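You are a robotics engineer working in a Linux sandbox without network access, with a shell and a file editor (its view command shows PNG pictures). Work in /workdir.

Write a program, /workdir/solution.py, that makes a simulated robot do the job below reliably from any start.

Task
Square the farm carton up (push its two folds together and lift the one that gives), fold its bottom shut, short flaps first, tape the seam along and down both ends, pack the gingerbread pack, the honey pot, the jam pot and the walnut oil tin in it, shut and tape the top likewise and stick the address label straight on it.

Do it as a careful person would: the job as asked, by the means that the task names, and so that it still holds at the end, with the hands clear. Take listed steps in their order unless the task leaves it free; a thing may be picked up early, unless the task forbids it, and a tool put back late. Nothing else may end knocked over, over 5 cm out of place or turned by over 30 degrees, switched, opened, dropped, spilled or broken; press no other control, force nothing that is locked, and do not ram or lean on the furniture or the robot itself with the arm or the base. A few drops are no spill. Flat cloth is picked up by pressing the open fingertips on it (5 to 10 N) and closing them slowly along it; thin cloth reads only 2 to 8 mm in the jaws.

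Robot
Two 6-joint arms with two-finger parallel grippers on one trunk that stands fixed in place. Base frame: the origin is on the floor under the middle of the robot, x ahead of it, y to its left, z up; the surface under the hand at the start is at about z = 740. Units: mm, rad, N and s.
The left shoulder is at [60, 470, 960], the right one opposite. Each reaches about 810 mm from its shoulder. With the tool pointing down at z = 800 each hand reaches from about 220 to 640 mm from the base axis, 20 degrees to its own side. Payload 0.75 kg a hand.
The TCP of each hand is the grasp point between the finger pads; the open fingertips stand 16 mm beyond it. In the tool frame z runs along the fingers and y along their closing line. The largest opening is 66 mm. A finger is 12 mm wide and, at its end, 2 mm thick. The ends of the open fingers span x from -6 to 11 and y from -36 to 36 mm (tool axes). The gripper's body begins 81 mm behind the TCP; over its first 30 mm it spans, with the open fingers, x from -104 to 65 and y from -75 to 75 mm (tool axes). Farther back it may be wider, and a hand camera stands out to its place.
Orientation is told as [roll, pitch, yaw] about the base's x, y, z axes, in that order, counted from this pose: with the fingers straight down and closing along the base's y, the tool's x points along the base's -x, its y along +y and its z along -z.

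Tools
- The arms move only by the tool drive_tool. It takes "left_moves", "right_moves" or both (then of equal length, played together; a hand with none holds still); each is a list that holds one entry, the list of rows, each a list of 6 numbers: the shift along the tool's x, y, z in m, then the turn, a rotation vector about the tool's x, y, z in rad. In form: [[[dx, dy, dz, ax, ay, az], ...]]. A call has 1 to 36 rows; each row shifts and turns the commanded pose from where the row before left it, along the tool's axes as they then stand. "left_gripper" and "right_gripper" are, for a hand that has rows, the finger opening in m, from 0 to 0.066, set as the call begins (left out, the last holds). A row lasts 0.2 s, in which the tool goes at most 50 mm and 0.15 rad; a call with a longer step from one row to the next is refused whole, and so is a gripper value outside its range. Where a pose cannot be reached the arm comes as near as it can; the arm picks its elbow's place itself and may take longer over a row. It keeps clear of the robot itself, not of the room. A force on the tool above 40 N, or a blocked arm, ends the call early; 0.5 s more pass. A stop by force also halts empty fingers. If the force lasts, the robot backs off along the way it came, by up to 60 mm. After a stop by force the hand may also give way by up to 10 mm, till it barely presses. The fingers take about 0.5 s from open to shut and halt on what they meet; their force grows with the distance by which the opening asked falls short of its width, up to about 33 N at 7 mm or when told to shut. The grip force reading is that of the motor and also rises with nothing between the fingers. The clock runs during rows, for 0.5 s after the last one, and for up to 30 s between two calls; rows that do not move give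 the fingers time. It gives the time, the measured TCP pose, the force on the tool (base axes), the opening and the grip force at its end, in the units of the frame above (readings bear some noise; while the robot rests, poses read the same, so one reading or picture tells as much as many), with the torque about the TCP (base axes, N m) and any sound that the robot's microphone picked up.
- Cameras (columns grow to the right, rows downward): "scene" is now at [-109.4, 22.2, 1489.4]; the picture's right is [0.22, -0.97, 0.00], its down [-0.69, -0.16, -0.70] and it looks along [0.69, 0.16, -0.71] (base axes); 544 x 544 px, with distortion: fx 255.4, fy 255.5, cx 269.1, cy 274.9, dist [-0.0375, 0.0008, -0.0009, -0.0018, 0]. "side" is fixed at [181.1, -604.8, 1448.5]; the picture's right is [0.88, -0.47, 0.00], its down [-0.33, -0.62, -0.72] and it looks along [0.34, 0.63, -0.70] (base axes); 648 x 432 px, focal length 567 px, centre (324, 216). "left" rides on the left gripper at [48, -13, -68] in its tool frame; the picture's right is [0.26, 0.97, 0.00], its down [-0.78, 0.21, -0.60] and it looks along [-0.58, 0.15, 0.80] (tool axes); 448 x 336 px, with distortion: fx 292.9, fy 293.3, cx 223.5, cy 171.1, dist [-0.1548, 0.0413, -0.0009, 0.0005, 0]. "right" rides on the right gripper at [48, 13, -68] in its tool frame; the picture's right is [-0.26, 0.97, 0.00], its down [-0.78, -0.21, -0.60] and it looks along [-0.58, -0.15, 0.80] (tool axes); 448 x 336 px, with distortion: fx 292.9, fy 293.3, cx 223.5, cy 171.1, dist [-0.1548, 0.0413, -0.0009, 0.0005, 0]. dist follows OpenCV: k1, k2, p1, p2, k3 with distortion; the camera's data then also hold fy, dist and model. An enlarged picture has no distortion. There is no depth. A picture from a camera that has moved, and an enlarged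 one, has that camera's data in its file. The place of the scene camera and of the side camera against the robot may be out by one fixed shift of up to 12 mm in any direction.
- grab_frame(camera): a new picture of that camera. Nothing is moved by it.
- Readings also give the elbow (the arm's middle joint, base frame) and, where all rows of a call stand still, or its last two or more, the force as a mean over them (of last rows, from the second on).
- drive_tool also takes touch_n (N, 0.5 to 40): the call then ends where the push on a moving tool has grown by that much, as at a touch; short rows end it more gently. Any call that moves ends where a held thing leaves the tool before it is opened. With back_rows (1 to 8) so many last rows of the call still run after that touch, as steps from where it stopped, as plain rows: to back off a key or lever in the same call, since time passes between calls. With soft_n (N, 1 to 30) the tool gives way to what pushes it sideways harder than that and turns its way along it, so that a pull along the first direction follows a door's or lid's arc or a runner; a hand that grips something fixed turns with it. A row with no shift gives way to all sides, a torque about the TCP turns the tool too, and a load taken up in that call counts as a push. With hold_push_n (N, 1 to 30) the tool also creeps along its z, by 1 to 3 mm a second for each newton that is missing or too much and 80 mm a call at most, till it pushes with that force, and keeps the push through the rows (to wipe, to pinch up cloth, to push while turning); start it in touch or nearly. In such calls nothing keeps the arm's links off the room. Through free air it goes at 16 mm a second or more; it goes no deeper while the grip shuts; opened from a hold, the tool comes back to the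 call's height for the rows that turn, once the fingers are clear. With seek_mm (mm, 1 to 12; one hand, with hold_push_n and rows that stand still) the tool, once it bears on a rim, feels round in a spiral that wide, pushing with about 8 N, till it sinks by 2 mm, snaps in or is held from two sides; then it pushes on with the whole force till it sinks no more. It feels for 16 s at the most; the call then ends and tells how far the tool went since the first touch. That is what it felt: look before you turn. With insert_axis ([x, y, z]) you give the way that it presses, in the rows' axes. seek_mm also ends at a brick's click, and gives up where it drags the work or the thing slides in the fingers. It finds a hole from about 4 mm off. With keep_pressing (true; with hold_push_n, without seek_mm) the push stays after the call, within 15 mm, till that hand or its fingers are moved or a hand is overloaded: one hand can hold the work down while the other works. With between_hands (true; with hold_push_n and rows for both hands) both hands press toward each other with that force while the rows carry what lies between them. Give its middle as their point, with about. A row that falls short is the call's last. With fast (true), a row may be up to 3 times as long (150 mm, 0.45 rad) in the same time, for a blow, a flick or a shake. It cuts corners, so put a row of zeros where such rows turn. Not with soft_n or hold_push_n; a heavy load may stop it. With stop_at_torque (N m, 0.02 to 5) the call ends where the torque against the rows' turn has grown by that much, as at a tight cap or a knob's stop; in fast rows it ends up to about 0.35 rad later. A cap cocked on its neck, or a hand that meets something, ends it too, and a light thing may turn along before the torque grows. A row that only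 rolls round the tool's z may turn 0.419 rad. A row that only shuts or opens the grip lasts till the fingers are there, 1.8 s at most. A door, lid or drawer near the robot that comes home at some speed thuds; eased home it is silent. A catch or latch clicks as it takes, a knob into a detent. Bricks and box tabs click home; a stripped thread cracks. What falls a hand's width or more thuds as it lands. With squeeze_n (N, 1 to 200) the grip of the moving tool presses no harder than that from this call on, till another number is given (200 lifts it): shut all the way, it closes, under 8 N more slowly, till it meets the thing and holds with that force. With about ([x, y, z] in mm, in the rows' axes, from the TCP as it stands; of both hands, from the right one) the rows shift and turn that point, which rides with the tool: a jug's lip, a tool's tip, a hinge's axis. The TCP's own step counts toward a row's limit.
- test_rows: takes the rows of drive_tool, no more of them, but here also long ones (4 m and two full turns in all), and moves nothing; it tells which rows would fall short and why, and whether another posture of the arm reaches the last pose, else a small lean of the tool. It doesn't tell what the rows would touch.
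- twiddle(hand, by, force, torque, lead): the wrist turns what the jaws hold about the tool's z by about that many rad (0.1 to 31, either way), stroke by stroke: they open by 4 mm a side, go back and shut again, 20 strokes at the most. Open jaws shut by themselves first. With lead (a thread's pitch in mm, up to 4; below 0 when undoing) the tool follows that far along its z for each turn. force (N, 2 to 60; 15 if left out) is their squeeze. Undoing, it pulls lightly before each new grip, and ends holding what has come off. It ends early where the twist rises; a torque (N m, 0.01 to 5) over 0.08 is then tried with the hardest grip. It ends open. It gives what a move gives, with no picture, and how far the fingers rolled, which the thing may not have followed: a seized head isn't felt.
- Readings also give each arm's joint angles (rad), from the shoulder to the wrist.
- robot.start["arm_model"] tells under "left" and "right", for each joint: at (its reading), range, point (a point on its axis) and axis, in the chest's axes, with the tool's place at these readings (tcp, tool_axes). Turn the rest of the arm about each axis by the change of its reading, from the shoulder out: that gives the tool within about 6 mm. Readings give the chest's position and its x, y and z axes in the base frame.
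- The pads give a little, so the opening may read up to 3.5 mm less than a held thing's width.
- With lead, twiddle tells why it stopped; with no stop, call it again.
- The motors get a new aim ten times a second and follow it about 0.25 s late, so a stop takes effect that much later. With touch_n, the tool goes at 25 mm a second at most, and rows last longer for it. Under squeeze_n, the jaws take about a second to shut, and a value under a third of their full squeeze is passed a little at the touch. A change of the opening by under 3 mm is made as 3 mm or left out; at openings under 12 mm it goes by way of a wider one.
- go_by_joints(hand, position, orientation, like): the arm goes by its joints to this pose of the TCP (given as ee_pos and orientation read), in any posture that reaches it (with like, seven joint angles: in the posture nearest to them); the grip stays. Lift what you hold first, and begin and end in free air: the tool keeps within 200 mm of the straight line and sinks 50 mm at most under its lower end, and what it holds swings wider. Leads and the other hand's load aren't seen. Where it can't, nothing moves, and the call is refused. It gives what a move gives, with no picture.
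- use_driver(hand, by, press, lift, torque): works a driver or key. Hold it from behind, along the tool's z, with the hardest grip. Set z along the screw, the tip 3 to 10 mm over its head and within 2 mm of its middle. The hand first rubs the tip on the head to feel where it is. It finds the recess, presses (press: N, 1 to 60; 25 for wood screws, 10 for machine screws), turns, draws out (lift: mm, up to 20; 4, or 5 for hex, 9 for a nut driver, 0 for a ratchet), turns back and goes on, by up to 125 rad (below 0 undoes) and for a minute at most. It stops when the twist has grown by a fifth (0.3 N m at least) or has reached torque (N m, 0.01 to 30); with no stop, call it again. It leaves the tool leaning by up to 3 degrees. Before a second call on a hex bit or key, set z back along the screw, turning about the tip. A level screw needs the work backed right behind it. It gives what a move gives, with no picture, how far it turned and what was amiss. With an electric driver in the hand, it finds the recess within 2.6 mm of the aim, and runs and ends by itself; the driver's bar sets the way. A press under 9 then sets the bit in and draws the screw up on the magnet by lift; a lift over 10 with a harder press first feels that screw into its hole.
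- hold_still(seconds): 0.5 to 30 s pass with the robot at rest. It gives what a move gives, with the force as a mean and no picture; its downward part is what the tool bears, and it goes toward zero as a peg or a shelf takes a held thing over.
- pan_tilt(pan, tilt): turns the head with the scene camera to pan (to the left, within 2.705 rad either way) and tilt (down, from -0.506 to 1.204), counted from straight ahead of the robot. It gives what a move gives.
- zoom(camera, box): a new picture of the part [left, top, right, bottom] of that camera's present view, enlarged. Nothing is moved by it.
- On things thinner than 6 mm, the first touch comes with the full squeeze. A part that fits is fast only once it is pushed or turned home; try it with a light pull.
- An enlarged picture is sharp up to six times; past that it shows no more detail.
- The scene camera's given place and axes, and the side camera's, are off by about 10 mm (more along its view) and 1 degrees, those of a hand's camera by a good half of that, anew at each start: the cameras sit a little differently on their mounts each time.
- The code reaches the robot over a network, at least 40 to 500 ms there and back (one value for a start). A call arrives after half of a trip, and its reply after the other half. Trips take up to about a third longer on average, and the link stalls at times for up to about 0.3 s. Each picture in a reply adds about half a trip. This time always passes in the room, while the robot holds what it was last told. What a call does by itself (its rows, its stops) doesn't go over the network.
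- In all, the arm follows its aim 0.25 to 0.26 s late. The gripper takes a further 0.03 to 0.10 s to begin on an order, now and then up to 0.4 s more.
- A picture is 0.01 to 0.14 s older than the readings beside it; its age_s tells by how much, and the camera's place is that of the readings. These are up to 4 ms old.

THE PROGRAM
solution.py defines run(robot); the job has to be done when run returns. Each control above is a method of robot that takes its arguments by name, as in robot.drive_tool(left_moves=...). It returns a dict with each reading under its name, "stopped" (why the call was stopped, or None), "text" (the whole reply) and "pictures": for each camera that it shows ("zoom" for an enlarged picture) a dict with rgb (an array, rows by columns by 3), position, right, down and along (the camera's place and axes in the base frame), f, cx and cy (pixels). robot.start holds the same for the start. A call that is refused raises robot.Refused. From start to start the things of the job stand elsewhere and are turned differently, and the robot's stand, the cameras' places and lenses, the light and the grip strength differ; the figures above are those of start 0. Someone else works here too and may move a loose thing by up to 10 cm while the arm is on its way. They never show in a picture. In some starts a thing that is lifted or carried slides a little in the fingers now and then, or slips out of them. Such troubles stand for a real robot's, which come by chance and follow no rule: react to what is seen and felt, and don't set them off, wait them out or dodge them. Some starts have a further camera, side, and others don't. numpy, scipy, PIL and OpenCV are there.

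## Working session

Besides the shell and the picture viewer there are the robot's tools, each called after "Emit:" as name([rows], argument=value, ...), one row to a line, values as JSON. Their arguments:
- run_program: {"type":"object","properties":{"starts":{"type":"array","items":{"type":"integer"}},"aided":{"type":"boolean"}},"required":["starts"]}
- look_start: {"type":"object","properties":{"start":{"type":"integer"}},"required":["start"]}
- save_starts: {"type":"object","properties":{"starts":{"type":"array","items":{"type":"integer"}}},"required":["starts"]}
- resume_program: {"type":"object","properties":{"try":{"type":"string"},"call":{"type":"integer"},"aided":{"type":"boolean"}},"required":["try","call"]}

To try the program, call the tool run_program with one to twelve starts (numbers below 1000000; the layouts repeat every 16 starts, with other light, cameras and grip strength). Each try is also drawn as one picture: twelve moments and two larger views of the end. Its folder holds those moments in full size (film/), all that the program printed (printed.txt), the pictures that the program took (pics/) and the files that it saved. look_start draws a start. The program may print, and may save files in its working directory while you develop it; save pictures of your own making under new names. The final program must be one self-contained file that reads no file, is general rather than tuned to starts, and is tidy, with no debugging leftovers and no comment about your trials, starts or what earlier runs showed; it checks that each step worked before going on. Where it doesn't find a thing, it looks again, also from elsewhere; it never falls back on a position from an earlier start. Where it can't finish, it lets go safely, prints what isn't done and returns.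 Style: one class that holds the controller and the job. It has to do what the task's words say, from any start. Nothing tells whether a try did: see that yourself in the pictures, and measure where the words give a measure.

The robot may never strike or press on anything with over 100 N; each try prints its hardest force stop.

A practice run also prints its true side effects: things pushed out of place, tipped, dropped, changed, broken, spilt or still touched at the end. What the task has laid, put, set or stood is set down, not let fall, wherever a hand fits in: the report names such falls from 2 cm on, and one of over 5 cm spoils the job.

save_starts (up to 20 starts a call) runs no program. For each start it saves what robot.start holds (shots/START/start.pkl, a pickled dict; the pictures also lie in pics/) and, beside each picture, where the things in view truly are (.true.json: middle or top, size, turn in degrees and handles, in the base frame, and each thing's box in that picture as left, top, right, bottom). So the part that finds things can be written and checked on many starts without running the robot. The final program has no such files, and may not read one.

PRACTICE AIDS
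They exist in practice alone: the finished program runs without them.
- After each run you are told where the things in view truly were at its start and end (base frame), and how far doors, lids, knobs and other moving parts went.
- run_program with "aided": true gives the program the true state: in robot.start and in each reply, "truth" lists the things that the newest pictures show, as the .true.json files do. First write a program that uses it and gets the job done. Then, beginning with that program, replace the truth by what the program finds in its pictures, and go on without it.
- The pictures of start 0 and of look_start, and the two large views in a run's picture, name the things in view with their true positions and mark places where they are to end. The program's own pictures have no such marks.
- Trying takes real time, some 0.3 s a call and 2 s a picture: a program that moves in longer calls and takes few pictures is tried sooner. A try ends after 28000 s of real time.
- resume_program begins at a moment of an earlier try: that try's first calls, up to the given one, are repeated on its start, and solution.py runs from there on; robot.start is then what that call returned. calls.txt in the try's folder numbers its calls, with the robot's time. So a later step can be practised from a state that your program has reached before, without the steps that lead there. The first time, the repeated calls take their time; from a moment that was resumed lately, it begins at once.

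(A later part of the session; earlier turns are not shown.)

```bash
cd /workdir; cat sol/o_clear.py sol/n_watch.py sol/c_fold.py sol/d_room.py
```

```text
    def views(self):
        """Pictures of the table: the whole, its halves, and at last what the hands' cameras see of it."""
        yield self.look((430, -50, TABLE), 720)
        for y in (250, -300):
            yield self.look((430, y, TABLE), 430)

    def look_closely(self, name, pose):
        parts = apply(pose, LOOKS[name][1]).reshape(-1, 3)
        picture = self.look((parts.min(0) + parts.max(0)) / 2, 70 + 0.7 * np.ptp(parts, axis=0).max())
        return find_thing(picture, name, pose)

    def find(self, name, overview=None):
        """Where a thing is now. It is looked for where it last was, then all over the table."""
        pose, match = self.look_closely(name, self.things[name]) if name in self.things else (None, 0)
        for picture in itertools.chain([overview] * (overview is not None), self.views()) if match < 0.75 else ():
            pose, match = find_thing(picture, name)
            if match > 0.5:
                pose, match = self.look_closely(name, pose)
            if match >= 0.75:
                break
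        if match < 0.75:
            raise Failed(f"the {name} can't be found")
        self.things[name] = pose
        return pose

    def survey(self):
        overview = next(self.views())
        for name in LOOKS:
            self.find(name, overview)

    def note_backdrop(self):
        """Notes what else has the carton's or the tape gun's colours: the poster's drawings, the floor."""
        picture = self.look((450, -40, 800), 480)
        flat = paint(picture, apply(self.things["flat carton"], shape(block(-146, 146, -200, 200, 0, 14))))
        alike = np.uint8(coloured(picture, "card", "shaded card", "tape", "red")) * (flat == 0)
        alike = cv2.dilate(cv2.morphologyEx(alike, cv2.MORPH_CLOSE, np.ones((3, 21))), np.ones((5, 5)))
        self.backdrop = dict(picture, alike=alike.astype(np.float32), rgb=None, tint=None)

    def obstacles(self, *but):
        return {name: pose for name, pose in self.things.items() if name in BULK and name not in but}

    def can_follow(self, hand, poses, near=USUAL_POSTURE):
        """Whether the hand can go through these poses, with something to spare in each joint."""
        joints = None
        for a, b in zip(poses, poses[1:] or poses):
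            for share in np.linspace(0, 1, 2 + int(np.linalg.norm(rotation_vector(inv(a) @ b)) / 0.3)):
                after = self.solve(hand, blend(a, b, share), near if joints is None else joints, 0.15)
                if after is None or after[2] < 0.5 or joints is not None and np.abs(after - joints).max() > 0.9:
                    return False
                joints = after
        return True

    # ---------------------------------------------------------------- making room

    def holds(self, name, pitches, any_side=False):
        """Ways to hold a thing from above, as tool poses in the thing's frame."""
        size = GOODS[name][1]
        step = 15 if size[0] == size[1] else 90 if any_side and size[0] < 55 else 180
        return [turn("z", yaw) @ shift(z=size[2] - 2) @ turn("y", pitch) @ DOWN @ shift(-2)
                for pitch in pitches for yaw in range(0, 360, step)]

    def grasp_room(self, name, grasp):
        """The room round the open hand at a grasp, or less than none if it can't get there."""
        if not self.can_follow(GOODS[name][0], [shift(z=HOVER) @ grasp, grasp]):
            return -np.inf
        return gap(apply(grasp, hand_points(66)), self.obstacles(name))

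    def pick(self, name, choose):
        """Lifts a thing by the hold that `choose` gives for its pose, and gives that hold."""
        hand, size, squeeze = GOODS[name][:3]
        for _ in range(5):
            pose = self.find(name)
            hold = choose(pose)
            grasp = pose @ hold
            self.swing(hand, shift(z=HOVER) @ grasp, USUAL_POSTURE)
            self.move(**{hand: shift(z=55) @ grasp}, grip={hand: 66})
            seen, match = self.look_closely(name, pose)
            if match < 0.6 or distance(seen, pose) > 7:
                self.move(**{hand: shift(z=HOVER) @ grasp})
                self.park(hand)
                continue
            with suppress(Stopped):
                self.move(**{hand: grasp}, step=12)
                self.move(**{hand: grasp}, grip={hand: 0}, wait=6, squeeze_n=squeeze)
                if abs(self.width(hand) + 2 - size[int(abs(hold[1, 1]) > 0.7)]) < 7:
                    self.move(**{hand: [shift(z=45) @ grasp, shift(z=HOVER) @ grasp]}, step=22)
                    return hold
            self.grip(**{hand: 66})
            self.move(**{hand: shift(z=HOVER) @ grasp})
            self.park(hand)
        raise Failed(f"the {name} can't be picked up")

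    def set_down(self, hand, grasp):
        self.move(**{hand: shift(z=14) @ grasp}, step=16)
        self.move(**{hand: shift(z=-3) @ grasp}, step=5, wait=1)
        self.move(**{hand: grasp}, grip={hand: min(66, self.width(hand) + 12)}, wait=3, squeeze_n=200)

    def move_aside(self, name, keep_clear):
        """Sets a thing down where it is out of the way and within easy reach."""
        hand, size = GOODS[name][:2]
        picture, others = next(self.views()), self.obstacles(name)
        bare = coloured(picture, "grey") | (paint(picture, apply(self.things[name], shape(block(*BULK[name][0])))) > 0)
        body, chosen = lattice(*BULK[name][0]), []

        def is_free(spot):
            return (gap(keep_clear, {name: spot}) > 15 and gap(apply(spot, body), others) > 30
                    and bare[paint(picture, apply(spot, shape(drum(0, 0, size[0] / 2 + 10, 0, 0)))) > 0].mean() > 0.8
                    and self.packing_holds(name, spot, BOX_SPOT, 15))

        def choose(pose):
            spots = [place(x, SIDE[hand] * y, TABLE, yaw) for x in range(300, 560, 25) for y in range(180, 640, 25)
                     for yaw in (range(0, 360, 45) if size[0] != size[1] else [yaw_of(pose)])]
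            spots.sort(key=lambda spot: distance(spot, pose) + distance(spot, place(340, SIDE[hand] * 330))
                       + abs(wrap(yaw_of(spot) - yaw_of(pose))) / 3)
            holds = [(self.grasp_room(name, pose @ hold), hold) for hold in self.holds(name, (0, -15, 15, -30, 30, -45, 45), True)]
            holds = [hold for room, hold in holds if room >= min(15, max(room for room, _ in holds)) and room > -5]
            for spot in filter(is_free, spots) if holds else ():
                for hold in holds:
                    if (self.grasp_room(name, spot @ hold) > 10 and self.can_follow(
                            hand, [shift(z=HOVER) @ pose @ hold, shift(z=HOVER) @ spot @ hold])):
                        chosen.append(spot)
                        return hold
            raise Failed(f"the {name} can't be moved aside")

        hold = self.pick(name, choose)
        grasp = chosen[-1] @ hold
        with suppress(Stopped):
            self.move(**{hand: shift(z=HOVER) @ grasp})
            self.set_down(hand, grasp)
            self.move(**{hand: [grasp @ shift(z=-26), shift(z=HOVER) @ grasp]}, step=22)
            self.things[name] = chosen[-1]
        self.park(hand)
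        self.find(name)

    def work_points(self, flat, along):
        """The room needed to square the carton up at `flat`, with the hands at `along` on its folds."""
        hands = [self.fold_pose(flat @ shift(along), side, y, 0, lean) for side, y, lean in ((1, 198, 43), (-1, -202, 32))]
        return np.concatenate([swept([flat, shift(z=68) @ flat], FLAT_POINTS), swept(hands, hand_points())])

    def plan_work(self, flat):
        """Where to square the carton up, clear of what has to stay put, and where to push on its folds."""
        fixed = self.obstacles(*GOODS)

        def cost(plan):
            goal, along = plan
            (x, y), points = goal[:2, 3], self.work_points(*plan)
            return (20 * max(0, 12 - gap(points, fixed)) + 2 * max(0, 400 - x) + max(0, x - 400) + abs(along + 10)
                    + 0.5 * abs(y + 100) + 0.2 * distance(goal, flat) + 3 * abs(yaw_of(goal))
                    + sum(20 for name in GOODS if gap(points, {name: self.things[name]}) < 10))

        return min(((place(x, y, TABLE, yaw), along) for x in range(352, 425, 8) for y in range(-192, -9, 14)
                    for yaw in (-5, 0, 5) for along in (-40, -10, 20)), key=cost)

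    def plan_drag(self, flat, goal):
        """Poses from `flat` to `goal`, on the least bent way that keeps clear of what has to stay put."""
        fixed = self.obstacles(*GOODS)
        count = 1 + int(abs(wrap(yaw_of(goal) - yaw_of(flat))) / 8 + distance(goal, flat) / 60)

        def way(bend):
            return [shift(*np.multiply(bend, np.sin(np.pi * share) ** 0.5)) @ blend(flat, goal, share)
                    for share in np.linspace(0, 1, count + 1)[1:-1]] + [goal]

        return way(min(((x, y) for x in range(-120, 1, 20) for y in range(-100, 101, 25)), key=lambda bend:
                       np.hypot(*bend) + 20 * max(0, 12 - gap(swept(way(bend), FLAT_POINTS), fixed))))

    def drag(self, way):
        """Presses on the flat carton with both hands' fingertips and slides it along."""
        def tips(hand, spot, z=11.0):
            return [shift(*apply(pose, (*spot, z))) @ turn("x", -SIDE[hand] * 20) @ TIP for pose in way]

        def works(hand, spot):
            return (self.can_follow(hand, [shift(z=HOVER) @ tips(hand, spot)[0]] + tips(hand, spot))
                    and gap(swept(tips(hand, spot), hand_points()), self.obstacles()) > 12)

        spots = [(x, y) for x in range(-100, 101, 25) for y in (-150, -110, -70, -30, 0, 60, 105, 150)]
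        chosen = {hand: next((spot for spot in sorted(spots, key=lambda spot: -min(
            side * pose[1, 3] for pose in tips(hand, spot))) if works(hand, spot)), None) for hand, side in SIDE.items()}
        if None in chosen.values():
            raise Failed("the flat carton is out of reach")
        left, right = (tips(hand, chosen[hand]) for hand in SIDE)
        if min(a[1, 3] - b[1, 3] for a, b in zip(left, right)) < 120:
            raise Failed("the flat carton is out of reach")
        self.swing("left", shift(z=HOVER) @ left[0], USUAL_POSTURE)
        self.swing("right", shift(z=HOVER) @ right[0], USUAL_POSTURE)
        self.move(shift(z=20) @ left[0], shift(z=20) @ right[0], grip={"left": 0, "right": 0})
        self.move(shift(z=-DRAG) @ left[0], shift(z=-DRAG) @ right[0], step=6, wait=1)
        self.move([shift(z=-DRAG) @ pose for pose in left], [shift(z=-DRAG) @ pose for pose in right], step=12, wait=1)
        self.move([shift(z=z) @ left[-1] for z in (20, HOVER)], [shift(z=z) @ right[-1] for z in (20, HOVER)], step=20)
        self.park(*SIDE)

    def make_room(self):
        """Brings the flat carton to where both hands can work on it, and the goods out of the way."""
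        goal, along = self.plan_work(self.things["flat carton"])
        room = min(10, gap(self.work_points(goal, along), self.obstacles(*GOODS)))
        for round_ in range(12):
            flat = self.find("flat carton")
            there = (distance(flat, goal) < 20 and abs(wrap(yaw_of(flat) - yaw_of(goal))) < 4
                     and flat[0, 3] > goal[0, 3] - 6 - round_
                     and gap(self.work_points(flat, along), self.obstacles(*GOODS)) > room - 4 - round_)
            way = [flat] if there else [flat] + self.plan_drag(flat, goal)
            keep_clear = np.concatenate([swept(way[1:] or way, FLAT_POINTS), self.work_points(way[-1], along), self.later_points()])
            crowded = [name for name in GOODS if gap(keep_clear, {name: self.things[name]}) < 10
                       or not self.packing_holds(name, self.things[name], BOX_SPOT)]
            for name in sorted(crowded, key=lambda name: gap(keep_clear, {name: self.things[name]})):
                self.move_aside(name, np.concatenate([keep_clear, apply(flat, FLAT_POINTS)]))
            if there and not crowded:
                return flat, along
            if not crowded:
                self.drag([pose for pose in way if abs(wrap(yaw_of(pose) - yaw_of(flat))) < 48])
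        raise Failed("the flat carton can't be brought within reach")

    def later_points(self):
        """The room needed for the standing carton and at the tape gun's handle."""
        grasp = self.gun_handle(self.things["tape gun"] @ GUN_ROLLER)
        return np.concatenate([apply(shift(z=TABLE), lattice(200, 520, -200, 150, 30, 30)), apply(grasp, hand_points(66))])

    def evidence(self, picture, *colours):
        """Evidence for these colours; none from the arms, the things on the table or the backdrop."""
        rows, columns = np.indices(picture["rgb"].shape[:2])
        pixels = project(self.backdrop, on_level(picture, np.dstack([columns, rows]), TABLE))
        hidden = sample(self.backdrop["alike"], pixels) > 0
        for hand in SIDE:
            offsets, foot = arm_errors(self.errors, hand)
            frames, tool = arm_frames(hand, self.measured_joints(hand) + offsets)
            arm = paint(picture, np.concatenate([apply(foot @ tool, HAND_COVER), apply(foot @ frames[3], FOREARM_COVER)]))
            hidden |= (arm > 0) & coloured(picture, "grey")
        for name, pose in self.obstacles("poster", "platform", "label").items():
            thing = paint(picture, apply(pose, shape(*(block(*part) for part in BULK[name]))))
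            hidden |= (cv2.dilate(thing, np.ones((7, 7))) > 0) & coloured(picture, *colours)
        own = cv2.medianBlur(np.uint8(coloured(picture, *colours)), 3) > 0
        return evidence_for(picture, own) * ~hidden

    def see_carton(self, **changes):
        """The carton's place, fitted from how it was and the changes that are expected."""
        carton = self.carton._replace(**changes)
        for radius, reach in ((250, 0), (400, 80)):
            picture = self.look(carton_parts(carton).mean((0, 1)), radius)
            evidence = self.evidence(picture, "card", "shaded card", "tape")
            starts = [shift(x, y) @ carton.pose for x in {-reach, 0, reach} for y in {-reach, 0, reach}]
            carton = max((fit_carton(picture, evidence, carton._replace(pose=pose)) for pose in starts),
                         key=lambda fit: fit.match)
            if carton.match > 0.96:
                self.carton = carton
                return carton.pose
        raise Failed(f"the carton isn't seen {carton.posture}")

    def see_gun(self):
        """Finds how the gun lies in the hand."""
        picture = self.look(apply(self.pose("right") @ inv(self.gun_grip), (-140, 20, 0)), 200)
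        self.gun_grip, match = fit_gun(picture, self.evidence(picture, "red", "tape"), self.pose("right"), self.gun_grip)
        if match < 0.3:
            raise Failed("the tape gun isn't seen in the hand")

    def upper_face(self):
        return self.carton.pose @ shift(z=192 if self.carton.posture == "bottom up" else 113)


# The carton's own frame has x along the seam and z toward the end that is worked on. For each way that it
# stands: that frame over its place on the table, and how far the flaps at the other end stand out.
POSTURES = {"on its side": (shift(WALL / 2, 0, 2) @ turn("z", -90) @ turn("x", 90), FLAP),
            "bottom up": (shift(z=FLAP), FLAP),
            "on its end": (shift(WALL / 2, 0, LONG + 3) @ turn("y", -90), 2),
            "upright": (shift(z=2), 2)}

# The flaps: left, right, far and near. Their angles count inward from straight.
FLAP_HINGES = [turn("z", yaw) @ shift(out, 0, z) for yaw, out, z in
               ((90, WIDE + 2, WALL + 2), (-90, WIDE + 2, WALL + 2), (0, LONG + 1.5, WALL - 2), (180, LONG + 1.5, WALL - 2))]
FLAP_SHAPES = [block(-1.5, 1.5, -half, half, 0, FLAP) for half in (LONG, LONG, WIDE - 2, WIDE - 2)]
OPEN, SPLAYED, SHUT = (0, 0, 0, 0), (-50, -50, 0, 0), (90, 90, 90, 90)
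Carton = namedtuple("Carton", "posture pose corner flaps match")


def carton_parts(carton):
    """The body and the four flaps; `corner` is the angle between the walls."""
    frame, legs = POSTURES[carton.posture]
    skew = np.eye(4)
    skew[:2, 1] = cos(carton.corner), sin(carton.corner)
    parts = [block(-LONG - 2.5, LONG + 2.5, -WIDE - 3, WIDE + 3, -legs, WALL + 1)]
    parts += [apply(hinge @ turn("y", -angle), flap) for hinge, flap, angle in zip(FLAP_HINGES, FLAP_SHAPES, carton.flaps)]
    return apply(carton.pose @ frame @ skew @ shift(y=(WIDE + 2) * (carton.posture == "on its side")), parts)


def fit_carton(picture, evidence, carton):
    """Fits the place, the skew and the flaps in turn. What the outline doesn't show stays as it was expected."""
    expected, area = carton, paint(picture, carton_parts(carton)).sum()

    def placed(numbers):
        return carton._replace(pose=place(*numbers[:2], TABLE, numbers[2]), corner=[*numbers, carton.corner][3])

    def worth(flaps):
        mask = paint(picture, carton_parts(carton._replace(flaps=flaps)))
        return evidence[mask > 0].sum() - area * 2e-5 * np.square(np.subtract(flaps, expected.flaps)).sum()

    limp = POSTURES[carton.posture][1] == FLAP and min(carton.flaps[2:]) < 80
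    for count, size in ((3, 2), (3 + limp, 0.5), (3 + limp, 0.15)):
        start = (*carton.pose[:2, 3], yaw_of(carton.pose), carton.corner)[:count]
        carton = placed(fit_shape(picture, evidence, lambda numbers: carton_parts(placed(numbers)), start,
                                  np.array([12, 12, 6, 8][:count]), (size,))[0])
        for i in np.flatnonzero(np.less(expected.flaps, 80)):
            angles = expected.flaps[i] + np.arange(-16, 17)
            carton = carton._replace(flaps=max(((*carton.flaps[:i], angle, *carton.flaps[i + 1:])
                                                for angle in angles), key=worth))
    mask = paint(picture, carton_parts(carton)) > 0
    patches = cv2.connectedComponents(np.uint8(evidence > 0.5))[1]
    joined = (patches > 0) & np.isin(patches, patches[mask])
    wrong = (joined & ~mask).sum() + (mask & (evidence < -0.8)).sum()
    return carton._replace(match=1 - wrong / max(1, joined.sum()))


# The red and the orange parts of the tape gun, from its roller: the handle, the roll, and the tape round the roller.
GUN_PARTS = shape(block(-292, -160, 24, 46, -17, 17), drum(-106, 61, 56, -24, 24),
                  np.concatenate([drum(0, 0, 12.5, -24, 24), block(-70, -68, 80, 82, -24, 24)]))


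def fit_gun(picture, evidence, tool, grip):
    """The tool's pose in the frame of the gun that it holds: the gun may have turned and slid from `grip`."""
    def moved(numbers):
        pivot, twist, along, across = numbers
        handle = shift(*grip[:3, 3])
        return handle @ shift(along, 0, across) @ turn("y", pivot) @ turn("z", twist) @ inv(handle) @ grip

    def parts_of(numbers):
        return apply(tool @ inv(moved(numbers)), GUN_PARTS)

    numbers, covered = fit_shape(picture, evidence, parts_of, np.zeros(4), np.array([4, 4, 8, 6]), (1, 0.5, 0.15))
    return moved(numbers), covered / max(1, paint(picture, parts_of(numbers)).sum())


# The room that things take up, as blocks about their poses on the table.
BULK = {name: [(-size[0] / 2, size[0] / 2, -size[1] / 2, size[1] / 2, -20, size[2])] for name, (_, size, *_) in GOODS.items()}
BULK.update({
    "tape gun": [(-153, -20, -30, 0, -20, 48), (-21, 91, -45, 66, -20, 58), (60, 155, -63, -20, -20, 58)],
    "label": [(-26, 92, -60, 60, -20, 75), (-50, 50, -32, 32, 70, 76)],
    "poster": [(max(0, z) / 2 - 4, 185, -210, 210, z - 20, z + 20) for z in range(0, 270, 20)],
    "platform": [(-300, 180, -620, 620, 75, 93)],
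})


def lattice(x0, x1, y0, y1, z0, z1, spacing=22):
    axes = [np.linspace(a, b, int(np.ceil((b - a) / spacing)) + 1) for a, b in ((x0, x1), (y0, y1), (z0, z1))]
    return np.stack(np.meshgrid(*axes), -1).reshape(-1, 3)


def hand_points(opening=0.0):
    """Points all over a hand, in the tool frame: the fingers, their rail, and the cameras on either side."""
    fingers = [(x * (6 + 0.3 * back), side * (opening / 2 + 1 + y * 0.4 * back), 16 - back)
               for back in range(0, 80, 15) for x in (-1, 0, 1) for y in (0, 1) for side in (1, -1)]
    return np.concatenate([fingers, lattice(-20, 20, -77, 77, -103, -73), lattice(38, 66, -25, 25, -92, -62),
                           lattice(-115, -60, -22, 22, -142, -95)])


def gap(points, things):
    """How far the nearest of the points is from the things (name: pose); below 0 if it is inside."""
    nearest = np.inf
    for name, pose in things.items():
        blocks = np.array(BULK[name], float)
        local = apply(inv(pose), points).reshape(-1, 1, 3)
        beyond = np.maximum(blocks[:, ::2] - local, local - blocks[:, 1::2])
        nearest = min(nearest, (np.linalg.norm(beyond.clip(0), axis=2) + beyond.max(2).clip(None, 0)).min())
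    return nearest


def swept(poses, points):
    return np.concatenate([apply(pose, points) for pose in poses])


def distance(a, b):
    return np.linalg.norm(a[:3, 3] - b[:3, 3])


FLAT_POINTS = lattice(-136, 136, -190, 190, 5, 5)

# More than enough to cover a hand (tool frame) and a forearm (frame of its roll joint) in a picture.
HAND_COVER = shape(block(-25, 25, -45, 45, -75, 16), block(-28, 28, -82, 82, -108, -68),
                   block(-120, 70, -30, 30, -150, -60), block(-42, 42, -42, 42, -240, -100))
FOREARM_COVER = shape(block(-42, 42, -42, 42, -330, 30))
```

```bash
cd /workdir; cat sol/p_square.py; cat dev/harness.py; cat dev/b
```

```text
    # ---------------------------------------------------------------- squaring up

    def fold_pose(self, front, side, y, z, lean):
        """Shut fingers with their tips at (y, z) across the lying carton, leaning outward."""
        return front @ shift(0, y, z) @ turn("x", -side * lean) @ TIP

    def pry_open(self, front, height):
        """Pushes the two folds together and lifts the right one; False if the carton stays flat.

        The push has a lever of a few millimetres only, and only if the right fingertips bear on the
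        crease itself, `height` over the table.
        """
        def left(y, z):
            return self.fold_pose(front, 1, y, z, 43)

        def right(y, z, lean=32):
            return self.fold_pose(front, -1, y, z, lean)

        def tip(hand):
            return apply(inv(front) @ self.pose(hand), (0, 0, 16))

        self.swing("left", left(122, 130), USUAL_POSTURE)
        self.swing("right", right(-288, 130), USUAL_POSTURE)
        self.move(left(115, 22), right(-282, 22), grip={"left": 0, "right": 0}, step=25)
        self.move(left(115, -4), right(-282, -4), step=5, wait=1)
        z = level = tip("right")[2] + height
        for y in range(-282, -265, 4):
            self.move(right=right(y, z), step=4)
            z += 0.8 * np.clip(level - tip("right")[2], -2, 2)
        self.move(right=right(-261, z), step=3, wait=1)
        for y in range(-258, -213, 4):
            self.move(right=right(y, z + 20), step=4, wait=1)
            if max(self.force(hand) for hand in SIDE) > 29 or tip("right")[1] > -250:
                break
        span = np.linalg.norm(tip("left") - tip("right"))
        if span > 372:
            self.move(right=[right(y + 2, z + 38), right(-240, 60), right(-234, 84)], step=5, wait=1)
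            if np.linalg.norm(tip("left") - tip("right")) < span - 8 and self.force("right") > 4:
                return True
        self.move(right=[right(-256, 25), right(-262, 6, 5), right(-284, 6, 5)], step=5)
        self.move(left(132, 60), right(-288, 60, 5), step=15)
        self.park(*SIDE)
        return False

    def overfold(self, front):
        """Raises the right fold till the carton is square, then folds it past square and back."""
        def right(angle, inward):
            radius = 2 * WIDE - inward
            return self.fold_pose(front, -1, -LONG - radius * cos(angle), 3 + radius * sin(angle), 25)

        def left(angle):
            return self.fold_pose(front, 1, 221 * cos(angle) - LONG, 6 + 221 * sin(angle), min(60, 43 + 0.5 * angle))

        self.move(right=[right(*at) for at in ((45, 6), (55, 4), (65, 2), (75, 0), (84, 0))], step=8)
        self.move(left=[left(angle) for angle in range(4, 48, 6)], step=7, wait=1)
        self.move(left=[left(angle) for angle in range(40, 9, -6)], step=7)
        self.move(left=shift(y=2, z=-38) @ self.aim["left"], right=shift(y=22) @ self.aim["right"], step=5)
        self.move(right=[shift(y=-4, z=8) @ self.aim["right"], shift(y=-30, z=60) @ self.aim["right"]], step=5)
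        self.move(left=[shift(y=10, z=12) @ self.aim["left"], shift(y=20, z=70) @ self.aim["left"],
                        shift(y=70, z=200) @ self.aim["left"]], step=20)

    def stand_up(self, before, middle, half, corner, spot, height, pitch=52.0):
        """Pinches the two upright flaps of the lying carton, `half` from `middle`, and stands it at `spot`.

        The hands come in by way of `before`. The far lower edge lies `corner` behind and below the pinch.
        The wrists can't turn the whole way; the table rights the carton in the fingers as it is set down.
        """
        def pinch(pose, side, back=0.0):
            return pose @ shift(y=side * half) @ turn("y", -pitch) @ DOWN @ shift(z=-back)

        for hand, side in SIDE.items():
            self.swing(hand, shift(z=110) @ pinch(before, side, 70), (0.9, -0.5, 2.3, 0, 0.6, 0.9))
        self.both(lambda s: pinch(before, s, 70), grip={"left": 66, "right": 66}, step=25)
        self.both(lambda s: pinch(middle, s), step=14)
        self.grip(left=0, right=0)
        most, edge, way = pitch + 22, place(LANDING, spot[1, 3], TABLE - 7), []
        landed = edge @ turn("y", most) @ shift(-corner[0], 0, corner[1]) @ turn("y", -most)
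        for angle in np.linspace(0, most, 8):
            height_over = corner[0] * sin(angle) + corner[1] * cos(angle) + 20 - angle / 7
            way.append(at_height(blend(middle, landed, (angle / most) ** 3), TABLE + height_over) @ turn("y", angle))
        self.both(lambda s: [pinch(pose, s) for pose in way], step=14)
        way = [edge @ turn("y", angle) @ shift(-corner[0], 0, corner[1]) @ turn("y", held - angle)
               for angle, held in np.linspace((most, most), (92, pitch - 8), 5)]
        self.both(lambda s: pinch(way[0], s), step=7)
        self.both(lambda s: [pinch(pose, s) for pose in way], step=7, grip={"left": 0, "right": 0}, squeeze_n=5)
        self.grip(left=0, right=0, squeeze_n=200)
        way = [shift(z=18) @ way[-1]] + [spot @ shift(z=corner[0] + z) @ turn("y", pitch - 8) for z in (12, 4, -3)]
        self.both(lambda s: [pinch(pose, s) for pose in way], step=12)
        self.grip(left=50, right=50)
        self.both(lambda s: spot @ shift(5, s * half, height + 44) @ DOWN, step=15)

    def stand_bottom_up(self):
        """Stands the squared tube on its top flaps."""
        front, angle = self.carton.pose, self.carton.corner
        up, spot = 103 / sin(angle), place(326, 0)
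        middle = front @ shift(-119, -up * cos(angle), 106)
        self.stand_up(middle @ shift(y=-(125 - up) * cos(angle)), middle, LONG, (255, up + 2), spot @ shift(up - WIDE),
                      2 * FLAP + WALL, 44)
        self.park(*SIDE)
        self.see_carton(posture="bottom up", pose=spot @ turn("z", -90), corner=88)

    def square_up(self):
        for height in (7.8, 7, 8.6) * 3:
            flat, along = self.make_room()
            self.note_backdrop()
            if self.pry_open(flat @ shift(along, 81), height):
                break
        else:
            raise Failed("the flat carton doesn't give")
        self.overfold(flat @ shift(along, 81))
        self.park(*SIDE)
        self.carton = Carton("on its side", flat @ shift(y=81), 72, OPEN, 0)
        self.see_carton()

    # ---------------------------------------------------------------- the bottom

    def short_flap_tip(self, rim, side, x, pitch, y, z, lean):
        """Shut fingers at a short flap; `rim` lies in the middle of the opening, the seam along its y."""
        return rim @ shift(x, side * y, z) @ turn("y", pitch) @ turn("x", -side * lean) @ TIP

    def crease_short_flap(self, rim, hand):
        """Folds one short flap in while the other hand holds the near long flap.

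        The open tube shears at a light push, so the push acts close to the held wall. The long
        flap is held leaning outward, or the short one would catch on its edge.
        """
        side, holder = SIDE[hand], OTHER[hand]

        def hold(z):
            return rim @ shift(-WIDE - 2, -side * 62) @ turn("y", -9) @ shift(z=z) @ turn("z", -side * 90) @ DOWN

        def tips(*path):
            return [self.short_flap_tip(rim, side, -61 + max(0, -at[1]), 17, *at) for at in path]

        self.move(**{holder: hold(135), hand: tips((150, 125, 40))}, grip={holder: 50, hand: 0})
        self.move(**{holder: hold(58), hand: tips((140, 68, 40))}, step=15)
        self.grip(**{holder: 0})
        self.move(**{hand: tips((114, 68, 40), (90, 66, 38), (70, 55, 35), (56, 40, 32), (47, 23, 28), (44, 2, 26),
                                (46, -14, 24), (50, -26, 22))}, step=9, wait=1)
        self.move(**{hand: tips((46, 10, 26), (60, 58, 30), (130, 125, 30))}, step=14)
        self.grip(**{holder: 50})
        self.move(**{holder: hold(135)}, step=20)

    def lock_short_flaps(self, rim, far):
        """Folds both short flaps past level, and the far long flap, now at `far`, over them.

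        A long flap jams on short flaps that have sprung back, so the right hand keeps both down
        with its open fingers meanwhile. Afterwards the long flap keeps them down by itself.
        """
        def left(y, z):
            return self.short_flap_tip(rim, 1, 10, -8, y, z, 40)

        def right(y, z, lean, opening=44, x=10):
            """The outer fingertip is at (y, z)."""
            return self.short_flap_tip(rim, -1, x, -8, y, z, lean) @ shift(y=opening / 2 + 2)

        def corner(angle, back=0.0):
            return (rim @ shift(WIDE + 1, 0, 3) @ turn("y", -angle) @ shift(0, LONG - 6, 60)
                    @ turn("x", -72) @ turn("z", 90) @ DOWN @ shift(z=-back))

        self.move(left(130, 125), right(120, 125, 30), grip={"left": 0, "right": 44})
        self.move([left(90, 62), left(70, 28), left(64, 0), left(66, -17)],
                  [right(85, 62, 24), right(62, 30, 18), right(54, 0, 12), right(52, -32, 0)], step=9)
        self.move(right=right(30, -32, 0, x=-4), step=8)
        self.move(right=right(35, -32, 0, 66, -4), grip={"right": 66}, wait=2)
        self.move(left=[left(75, 10), left(170, 110)], step=15)
        self.move(left=corner(far, 70), grip={"left": 56})
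        self.move(left=corner(far), step=14)
        self.grip(left=0)
        self.move(left=[corner(angle) for angle in np.linspace(far, 48, 12)], step=9)
        self.move(right=right(2, -28, 0, 0, -10), grip={"right": 0}, wait=1)
        self.move(right=[right(2, 20, 8, 0, -12), right(15, 95, 25, 0, -8), right(160, 130, 25, 0)], step=14)
        self.move(left=[corner(angle) for angle in range(54, 83, 7)], step=9, wait=2)
        self.move(left=[corner(angle) for angle in range(73, 44, -7)], step=12)
        self.grip(left=30)
        self.move(left=corner(45, 70), step=14)

    def turn_by_flap(self, box, spot):
        """Carries the standing carton by its near long flap, so that the seam runs away from the robot."""
        def hold(pose, z):
            return pose @ shift(20, -WIDE - 2, z) @ turn("y", 16) @ DOWN

        self.move(right=hold(box, 305), grip={"right": 50})
        self.move(right=hold(box, 243), step=15)
        self.grip(right=0)
        self.move(right=[hold(blend(box, spot, k / 10), 258) for k in range(11)] + [hold(spot, 243)], step=14)

    def flap_pose(self, top, side, x, angle, radius, gap=0.0, lean=38.0, pitch=0.0):
        """Shut fingers outside a long flap that is folded in by `angle`. Flatter, they would dig into the card."""
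        y = WIDE - radius * sin(angle) + gap * cos(angle)
        return (top @ shift(x, side * y, radius * cos(angle) + gap * sin(angle)) @ turn("y", pitch)
                @ turn("x", -side * lean) @ TIP)

    def shut_long_flaps(self, top):
        """Shuts the left flap while the right hand still has the right one, then that one too."""
        def tips(side, *path):
            return [self.flap_pose(top, side, -60 - 20 * side, *at, pitch=5 - 15 * side) for at in path]

        self.move(left=tips(1, (30, 110, 60)), grip={"left": 0})
        self.move(left=tips(1, (35, 58, 20)), step=20)
        self.move(left=tips(1, (50, 56, 4), (70, 54, 2), (90, 52, 0), (90, 52, -14)), step=9)
        self.grip(right=50)
        self.move(right=shift(z=75) @ self.aim["right"], step=20)
        self.move(right=tips(-1, (0, 115, 45)), grip={"right": 0})
        self.move(right=tips(-1, (0, 58, 30)), step=20)
        self.move(right=tips(-1, (0, 58, 8), (20, 58, 8), (40, 58, 6), (55, 55, 4), (70, 50, 2), (90, 44, -7)), step=9)
        self.hold_seam(top)

    def seam_pose(self, top, z, opening=56, lean=0.0, pitch=28.0):
        """The left hand's outer fingertip on the left flap; upright and open, the other one is on the right flap."""
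        return (top @ shift(-80, 28, z) @ turn("y", -pitch) @ turn("x", -lean) @ TIP @ shift(y=-opening / 2))

    def hold_seam(self, top):
        """The left hand rights itself and opens, so that it keeps both long flaps down; the right hand leaves."""
        self.move(left=self.seam_pose(top, -4, 0, 22, 20), step=9)
        for opening in (19, 38, 56):
            self.move(left=self.seam_pose(top, -4, opening, 22, 20), grip={"left": opening})
        self.move(left=[self.seam_pose(top, -4), self.seam_pose(top, -8)], step=9)
        self.move(right=[shift(z=30) @ self.aim["right"], shift(y=-100, z=100) @ self.aim["right"]])

    def shut_bottom(self):
        """Shuts the bottom of the standing tube; the left hand then keeps it shut."""
        def rim():
            return self.carton.pose @ turn("z", 90) @ shift(z=188)

        for hand, flaps in (("right", (0, 0, 60, 0)), ("left", (0, 0, 57, 57))):
            for each, side in SIDE.items():
                self.swing(each, place(300, side * 200, 1100) @ DOWN, USUAL_POSTURE)
            self.crease_short_flap(rim(), hand)
            self.park(*SIDE)
            self.see_carton(flaps=flaps)
        for each, side in SIDE.items():
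            self.swing(each, place(300, side * 200, 1100) @ DOWN, USUAL_POSTURE)
        self.lock_short_flaps(rim(), 0)
        self.swing("left", place(300, 260, 1100) @ DOWN)
        self.turn_by_flap(self.see_carton(flaps=(39, 0, 85, 85), corner=89), TAPE_SPOT)
        self.shut_long_flaps(self.see_carton(pose=TAPE_SPOT) @ shift(z=192))
        self.see_carton(flaps=SHUT)


# ===== dev harness =====
import pickle, sys, traceback
np.set_printoptions(precision=2,suppress=True,linewidth=200)
def I(v): return '('+','.join(str(int(round(x))) for x in np.ravel(v))+')'
def P(p): return I([*p[:2,3],yaw_of(p)])
class Dev(CartonPacker):
    use_truth=True; verbose=1
    def __init__(s,robot,src=None,mark=None):
        s.dry=robot.__class__.__name__=='Fake'
        if src:
            s.marks=pickle.load(open(f'/workdir/runs/{src}/marks.pkl','rb')); n,state=s.marks[mark]
            s.marks={k:v for k,v in s.marks.items() if v[0]<=n}; dry=s.dry
            s.__dict__.update(pickle.loads(state)); s.robot=robot; s.dry=dry; s.carton=s.carton and Carton(*s.carton); pickle.dump(s.marks,open('marks.pkl','wb'))
        else:
            s.n=0; s.seen={}; s.truth={}; s.marks={}; s.off=np.zeros(2)
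            super().__init__(robot); s.note(robot.start)
        s.snaps=0; s.w={'left':66,'right':66}
        if s.dry and not src: s.things=pickle.load(open('/workdir/dev/lay.pkl','rb'))[robot.number%16]; s.things['flat carton']=place(400,-100)
    def note(s,r):
        t=r.get('truth')
        if t:
            t=t['things'] if isinstance(t,dict) and 'things' in t else t
            if isinstance(t,dict): t=[x for v in t.values() for x in (v['things'] if isinstance(v,dict) else v)]
            s.seen={x['name']:x for x in t}; s.truth.update(s.seen)
    def call(s,control,**k):
        n=len(s.heard); r=super().call(control,**k); s.n+=1; s.note(r)
        who='/'.join(f.name for f in traceback.extract_stack()[:-1] if f.name not in('move','both','grip','roll','swing','call','<lambda>','<module>') and 'solution' in f.filename)[-40:]
        if r.get('stopped'): print(f'  #{s.n} {who} STOPPED',r['stopped'][8:90])
        for key in r:
            if control=='drive_tool' and not key.startswith(('left','right','stops so','chest','head','time','stopped','text','pictures','truth','dry','heard')): print(f'  #{s.n}',key[:40],str(r[key])[:110])
        if len(s.heard)>n: s.sounds=getattr(s,'sounds',[])+[f'{s.n}:'+','.join(h[7:] for h in s.heard[n:]).replace('rip','r').replace(', ','')]
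        return r
    def move(s,left=None,right=None,**k):
        show=k.pop('show',False); ok=super().move(left,right,**k)
        for h,x in (('left',left),('right',right)):
            if x is not None and (show or s.verbose>1): s.show(h)
            if x is not None and not s.dry:
                who=[f.name for f in traceback.extract_stack()[:-1] if f.name not in('move','both','grip','roll','flip_wrist','set_down')][-1]
                with open('forces.pkl','ab') as f: pickle.dump((s.n,who,h,s.measured_joints(h),s.joints[h],s.heading[h],s.load[h],s.reading[h+'_wrist_force'],s.reading[h+'_moment'],s.pose(h),s.aim[h]),f)
        return ok
    def show(s,h):
        p,a=s.pose(h),s.aim[h]
        print(f"#{s.n} {h[0]} p{I(p[:3,3])} e{I(p[:3,3]-a[:3,3])} r{I(np.degrees(rotation_vector(p@inv(a))))} F{I(s.reading[h+'_wrist_force'])} w{s.width(h)}")
    def mark(s,name):
        st={k:v for k,v in s.__dict__.items() if k not in('robot','marks') and not callable(v)}; st['reading']={k:v for k,v in s.reading.items() if k!='pictures'}
        st['carton']=st.get('carton') and tuple(st['carton']); st['sounds']=[]; s.marks[name]=(s.n,pickle.dumps(st)); pickle.dump(s.marks,open('marks.pkl','wb'))
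        print(f"== {name} {s.n}",*(s.sounds if hasattr(s,'sounds') else ()),end='\n' if name in ('label','taped') else ' '); s.sounds=[]
    # dry-run stand-ins
    def measured_joints(s,h): return s.joints[h] if s.dry and h in s.joints else super().measured_joints(h)
    def width(s,h): return s.w[h] if s.dry else super().width(h)
    def pick(s,name,choose):
        def chosen(pose):
            h=choose(pose); s.w[GOODS[name][0]]=GOODS[name][1][int(abs(h[1,1])>0.7)]; return h
        return super().pick(name,chosen)
    def pry_open(s,front,height):
        if s.dry:
            with suppress(AttributeError): super().pry_open(front,height)
            return True
        n=s.n; ok=super().pry_open(front,height); print('  pry',n,s.n,P(front),height,ok,I(s.force('right'))); return ok
    def look(s,c,r):
        if s.dry: return {'pose':shift(-109,0,1490)@turn('z',-90)@turn('x',-141),'f':340.,'cx':272.,'cy':272.,'rgb':np.ones((544,544,3),np.float32)}
        return super().look(c,r)
    def look_closely(s,name,pose): return (s.things[name],1) if s.dry else super().look_closely(name,pose)
    def drag(s,way):
        super().drag(way)
        if s.dry: s.things['flat carton']=way[-1]
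    def begin(s):
        if s.dry: return s.park(*SIDE)
        s.aim_head(); s.calibrate(); s.survey(); s.pic()
        k=[k for k in GOODS if k in s.truth]
        if k: s.off=np.median([s.things[n][:2,3]-s.truth[n]['centre'][:2] for n in k],0)
        s.mark('cal')
    def pic(s,cam='scene'): return s.call('grab_frame',camera=cam)['pictures'][cam]
    def state(s):
        return ' '.join(f"{''.join(w[0] for w in k.split()[2:4])}={t['now']:.0f}" for k,t in sorted(s.seen.items()) if 'now' in t)
    def peek(s,tag=''):
        s.pic(); t=s.seen.get('farm carton'); print('   ',tag,s.state(),t and (I(t['centre']),t['yaw'],t['tilt']))
    def zoomat(s,P,mag=4,cam='scene'):
        pic=s.pic(cam); H,W=pic['rgb'].shape[:2]; d=np.array(P)-pic['position']; z=d@pic['along']
        w,h=W/mag/2,H/mag/2; u=np.clip(pic['cx']+pic['f']*(d@pic['right'])/z,w,W-w); v=np.clip(pic['cy']+pic['f']*(d@pic['down'])/z,h,H-h)
        return s.call('zoom',camera=cam,box=[int(u-w),int(v-h),int(u+w),int(v+h)])['pictures']['zoom']
    def centre(s,k): return np.array(s.seen[k]['centre'],float)+(*s.off,0)
    def evidence(s,p,*colours):
        e=super().evidence(p,*colours); s.last=(dict(p,rgb=p['rgb'].astype(np.float16),tint=None),e.astype(np.float16)); return e
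    def snap(s,tag,extra):
        p,e=s.last; s.last=None; del p['tint']
        pickle.dump((tag,p,s.seen,s.off,extra,{h:(s.pose(h),s.width(h)) for h in SIDE},s.things,e),open(f'snap_{s.n:03d}_{tag}.pkl','wb'))
    def see_carton(s,**k):
        want=s.carton._replace(**k)
        if s.dry: s.carton=want; return want.pose
        try: return super().see_carton(**k)
        finally:
            c=s.carton; s.snap('carton',(tuple(want),tuple(c))); t=s.seen.get('farm carton')
            e=t and I(min((apply(c.pose,(0,y,0))[:2]-s.centre('farm carton')[:2] for y in ((0,) if c.posture=='on its side' else (-82,82))),key=np.linalg.norm))
            if s.verbose or c.match<0.98 or e and max(map(abs,eval(e)))>6: print('  ',s.n,c.posture[-6:],P(c.pose),round(c.corner),I(c.flaps),'%.3f'%c.match,e or '',s.state() if s.verbose>1 else '')
    def see_gun(s):
        if s.dry: return
        g=s.gun_grip
        try: super().see_gun()
        finally:
            s.snap('gun',(g,s.gun_grip)); G=s.pose('right')@inv(s.gun_grip); t=s.seen.get('red tape gun')
            print('    gun',I(s.gun_grip[:3,3]),I(np.degrees(rotation_vector(s.gun_grip@inv(g)))),t and I(apply(G,(-141,50,0))-s.centre('red tape gun')))
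    def trace(s,fn,*a,after=None,**k):
        mv=s.move; v=s.verbose; s.verbose=2
        def move(*a,**k):
            r=mv(*a,**k); (after or (lambda k:s.peek()))(k); return r
        s.move=move
        try: return fn(*a,**k)
        finally: del s.move; s.verbose=v
    def goods(s,box=None):
        s.pic(); box=np.eye(4) if box is None else box
        print('    ',*[f"{k[:3]}{I(apply(inv(box),s.centre(k)))}y{t['yaw']:.0f}t{t['tilt']}" for k,t in s.seen.items() if k in GOODS])
    def steps(s,first=None,last=None):
        S=dict(cal=s.begin,squared=s.square_up,standing=s.stand_bottom_up,shut=s.shut_bottom,taped=s.tape,over=s.turn_over,packed=s.pack_all,topshut=s.close_top,taped2=s.tape,label=s.stick_label)
        K=list(S)
        for k in K[K.index(first)+1 if first else 0:K.index(last)+1 if last else None]:
            try: S[k]()
            except Failed as e:
                if s.dry: raise
                print('FAILED',k,*getattr(s,'sounds',()),str(e)[:100],[f.name for f in traceback.extract_tb(e.__traceback__)][1:]); [s.show(h) for h in SIDE]; s.peek(); s.look((350,-20,850),260)
                if 'side' in s.robot.start.get('pictures',{}): s.pic('side')
                return
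            if k!='cal': s.mark(k)
        s.peek(); s.look((350,-20,850),230)
#!/bin/bash
# build solution.py = sol parts + harness + experiment from stdin (or -r: the last one), then dry-run
if [ "$2" != "-r" ]; then cat > /workdir/tmp/exp.py; fi
cat /workdir/sol/[a-y]_*.py /workdir/dev/harness.py /workdir/tmp/exp.py > /workdir/solution.py; python3 /workdir/dev/dry2.py $1
```

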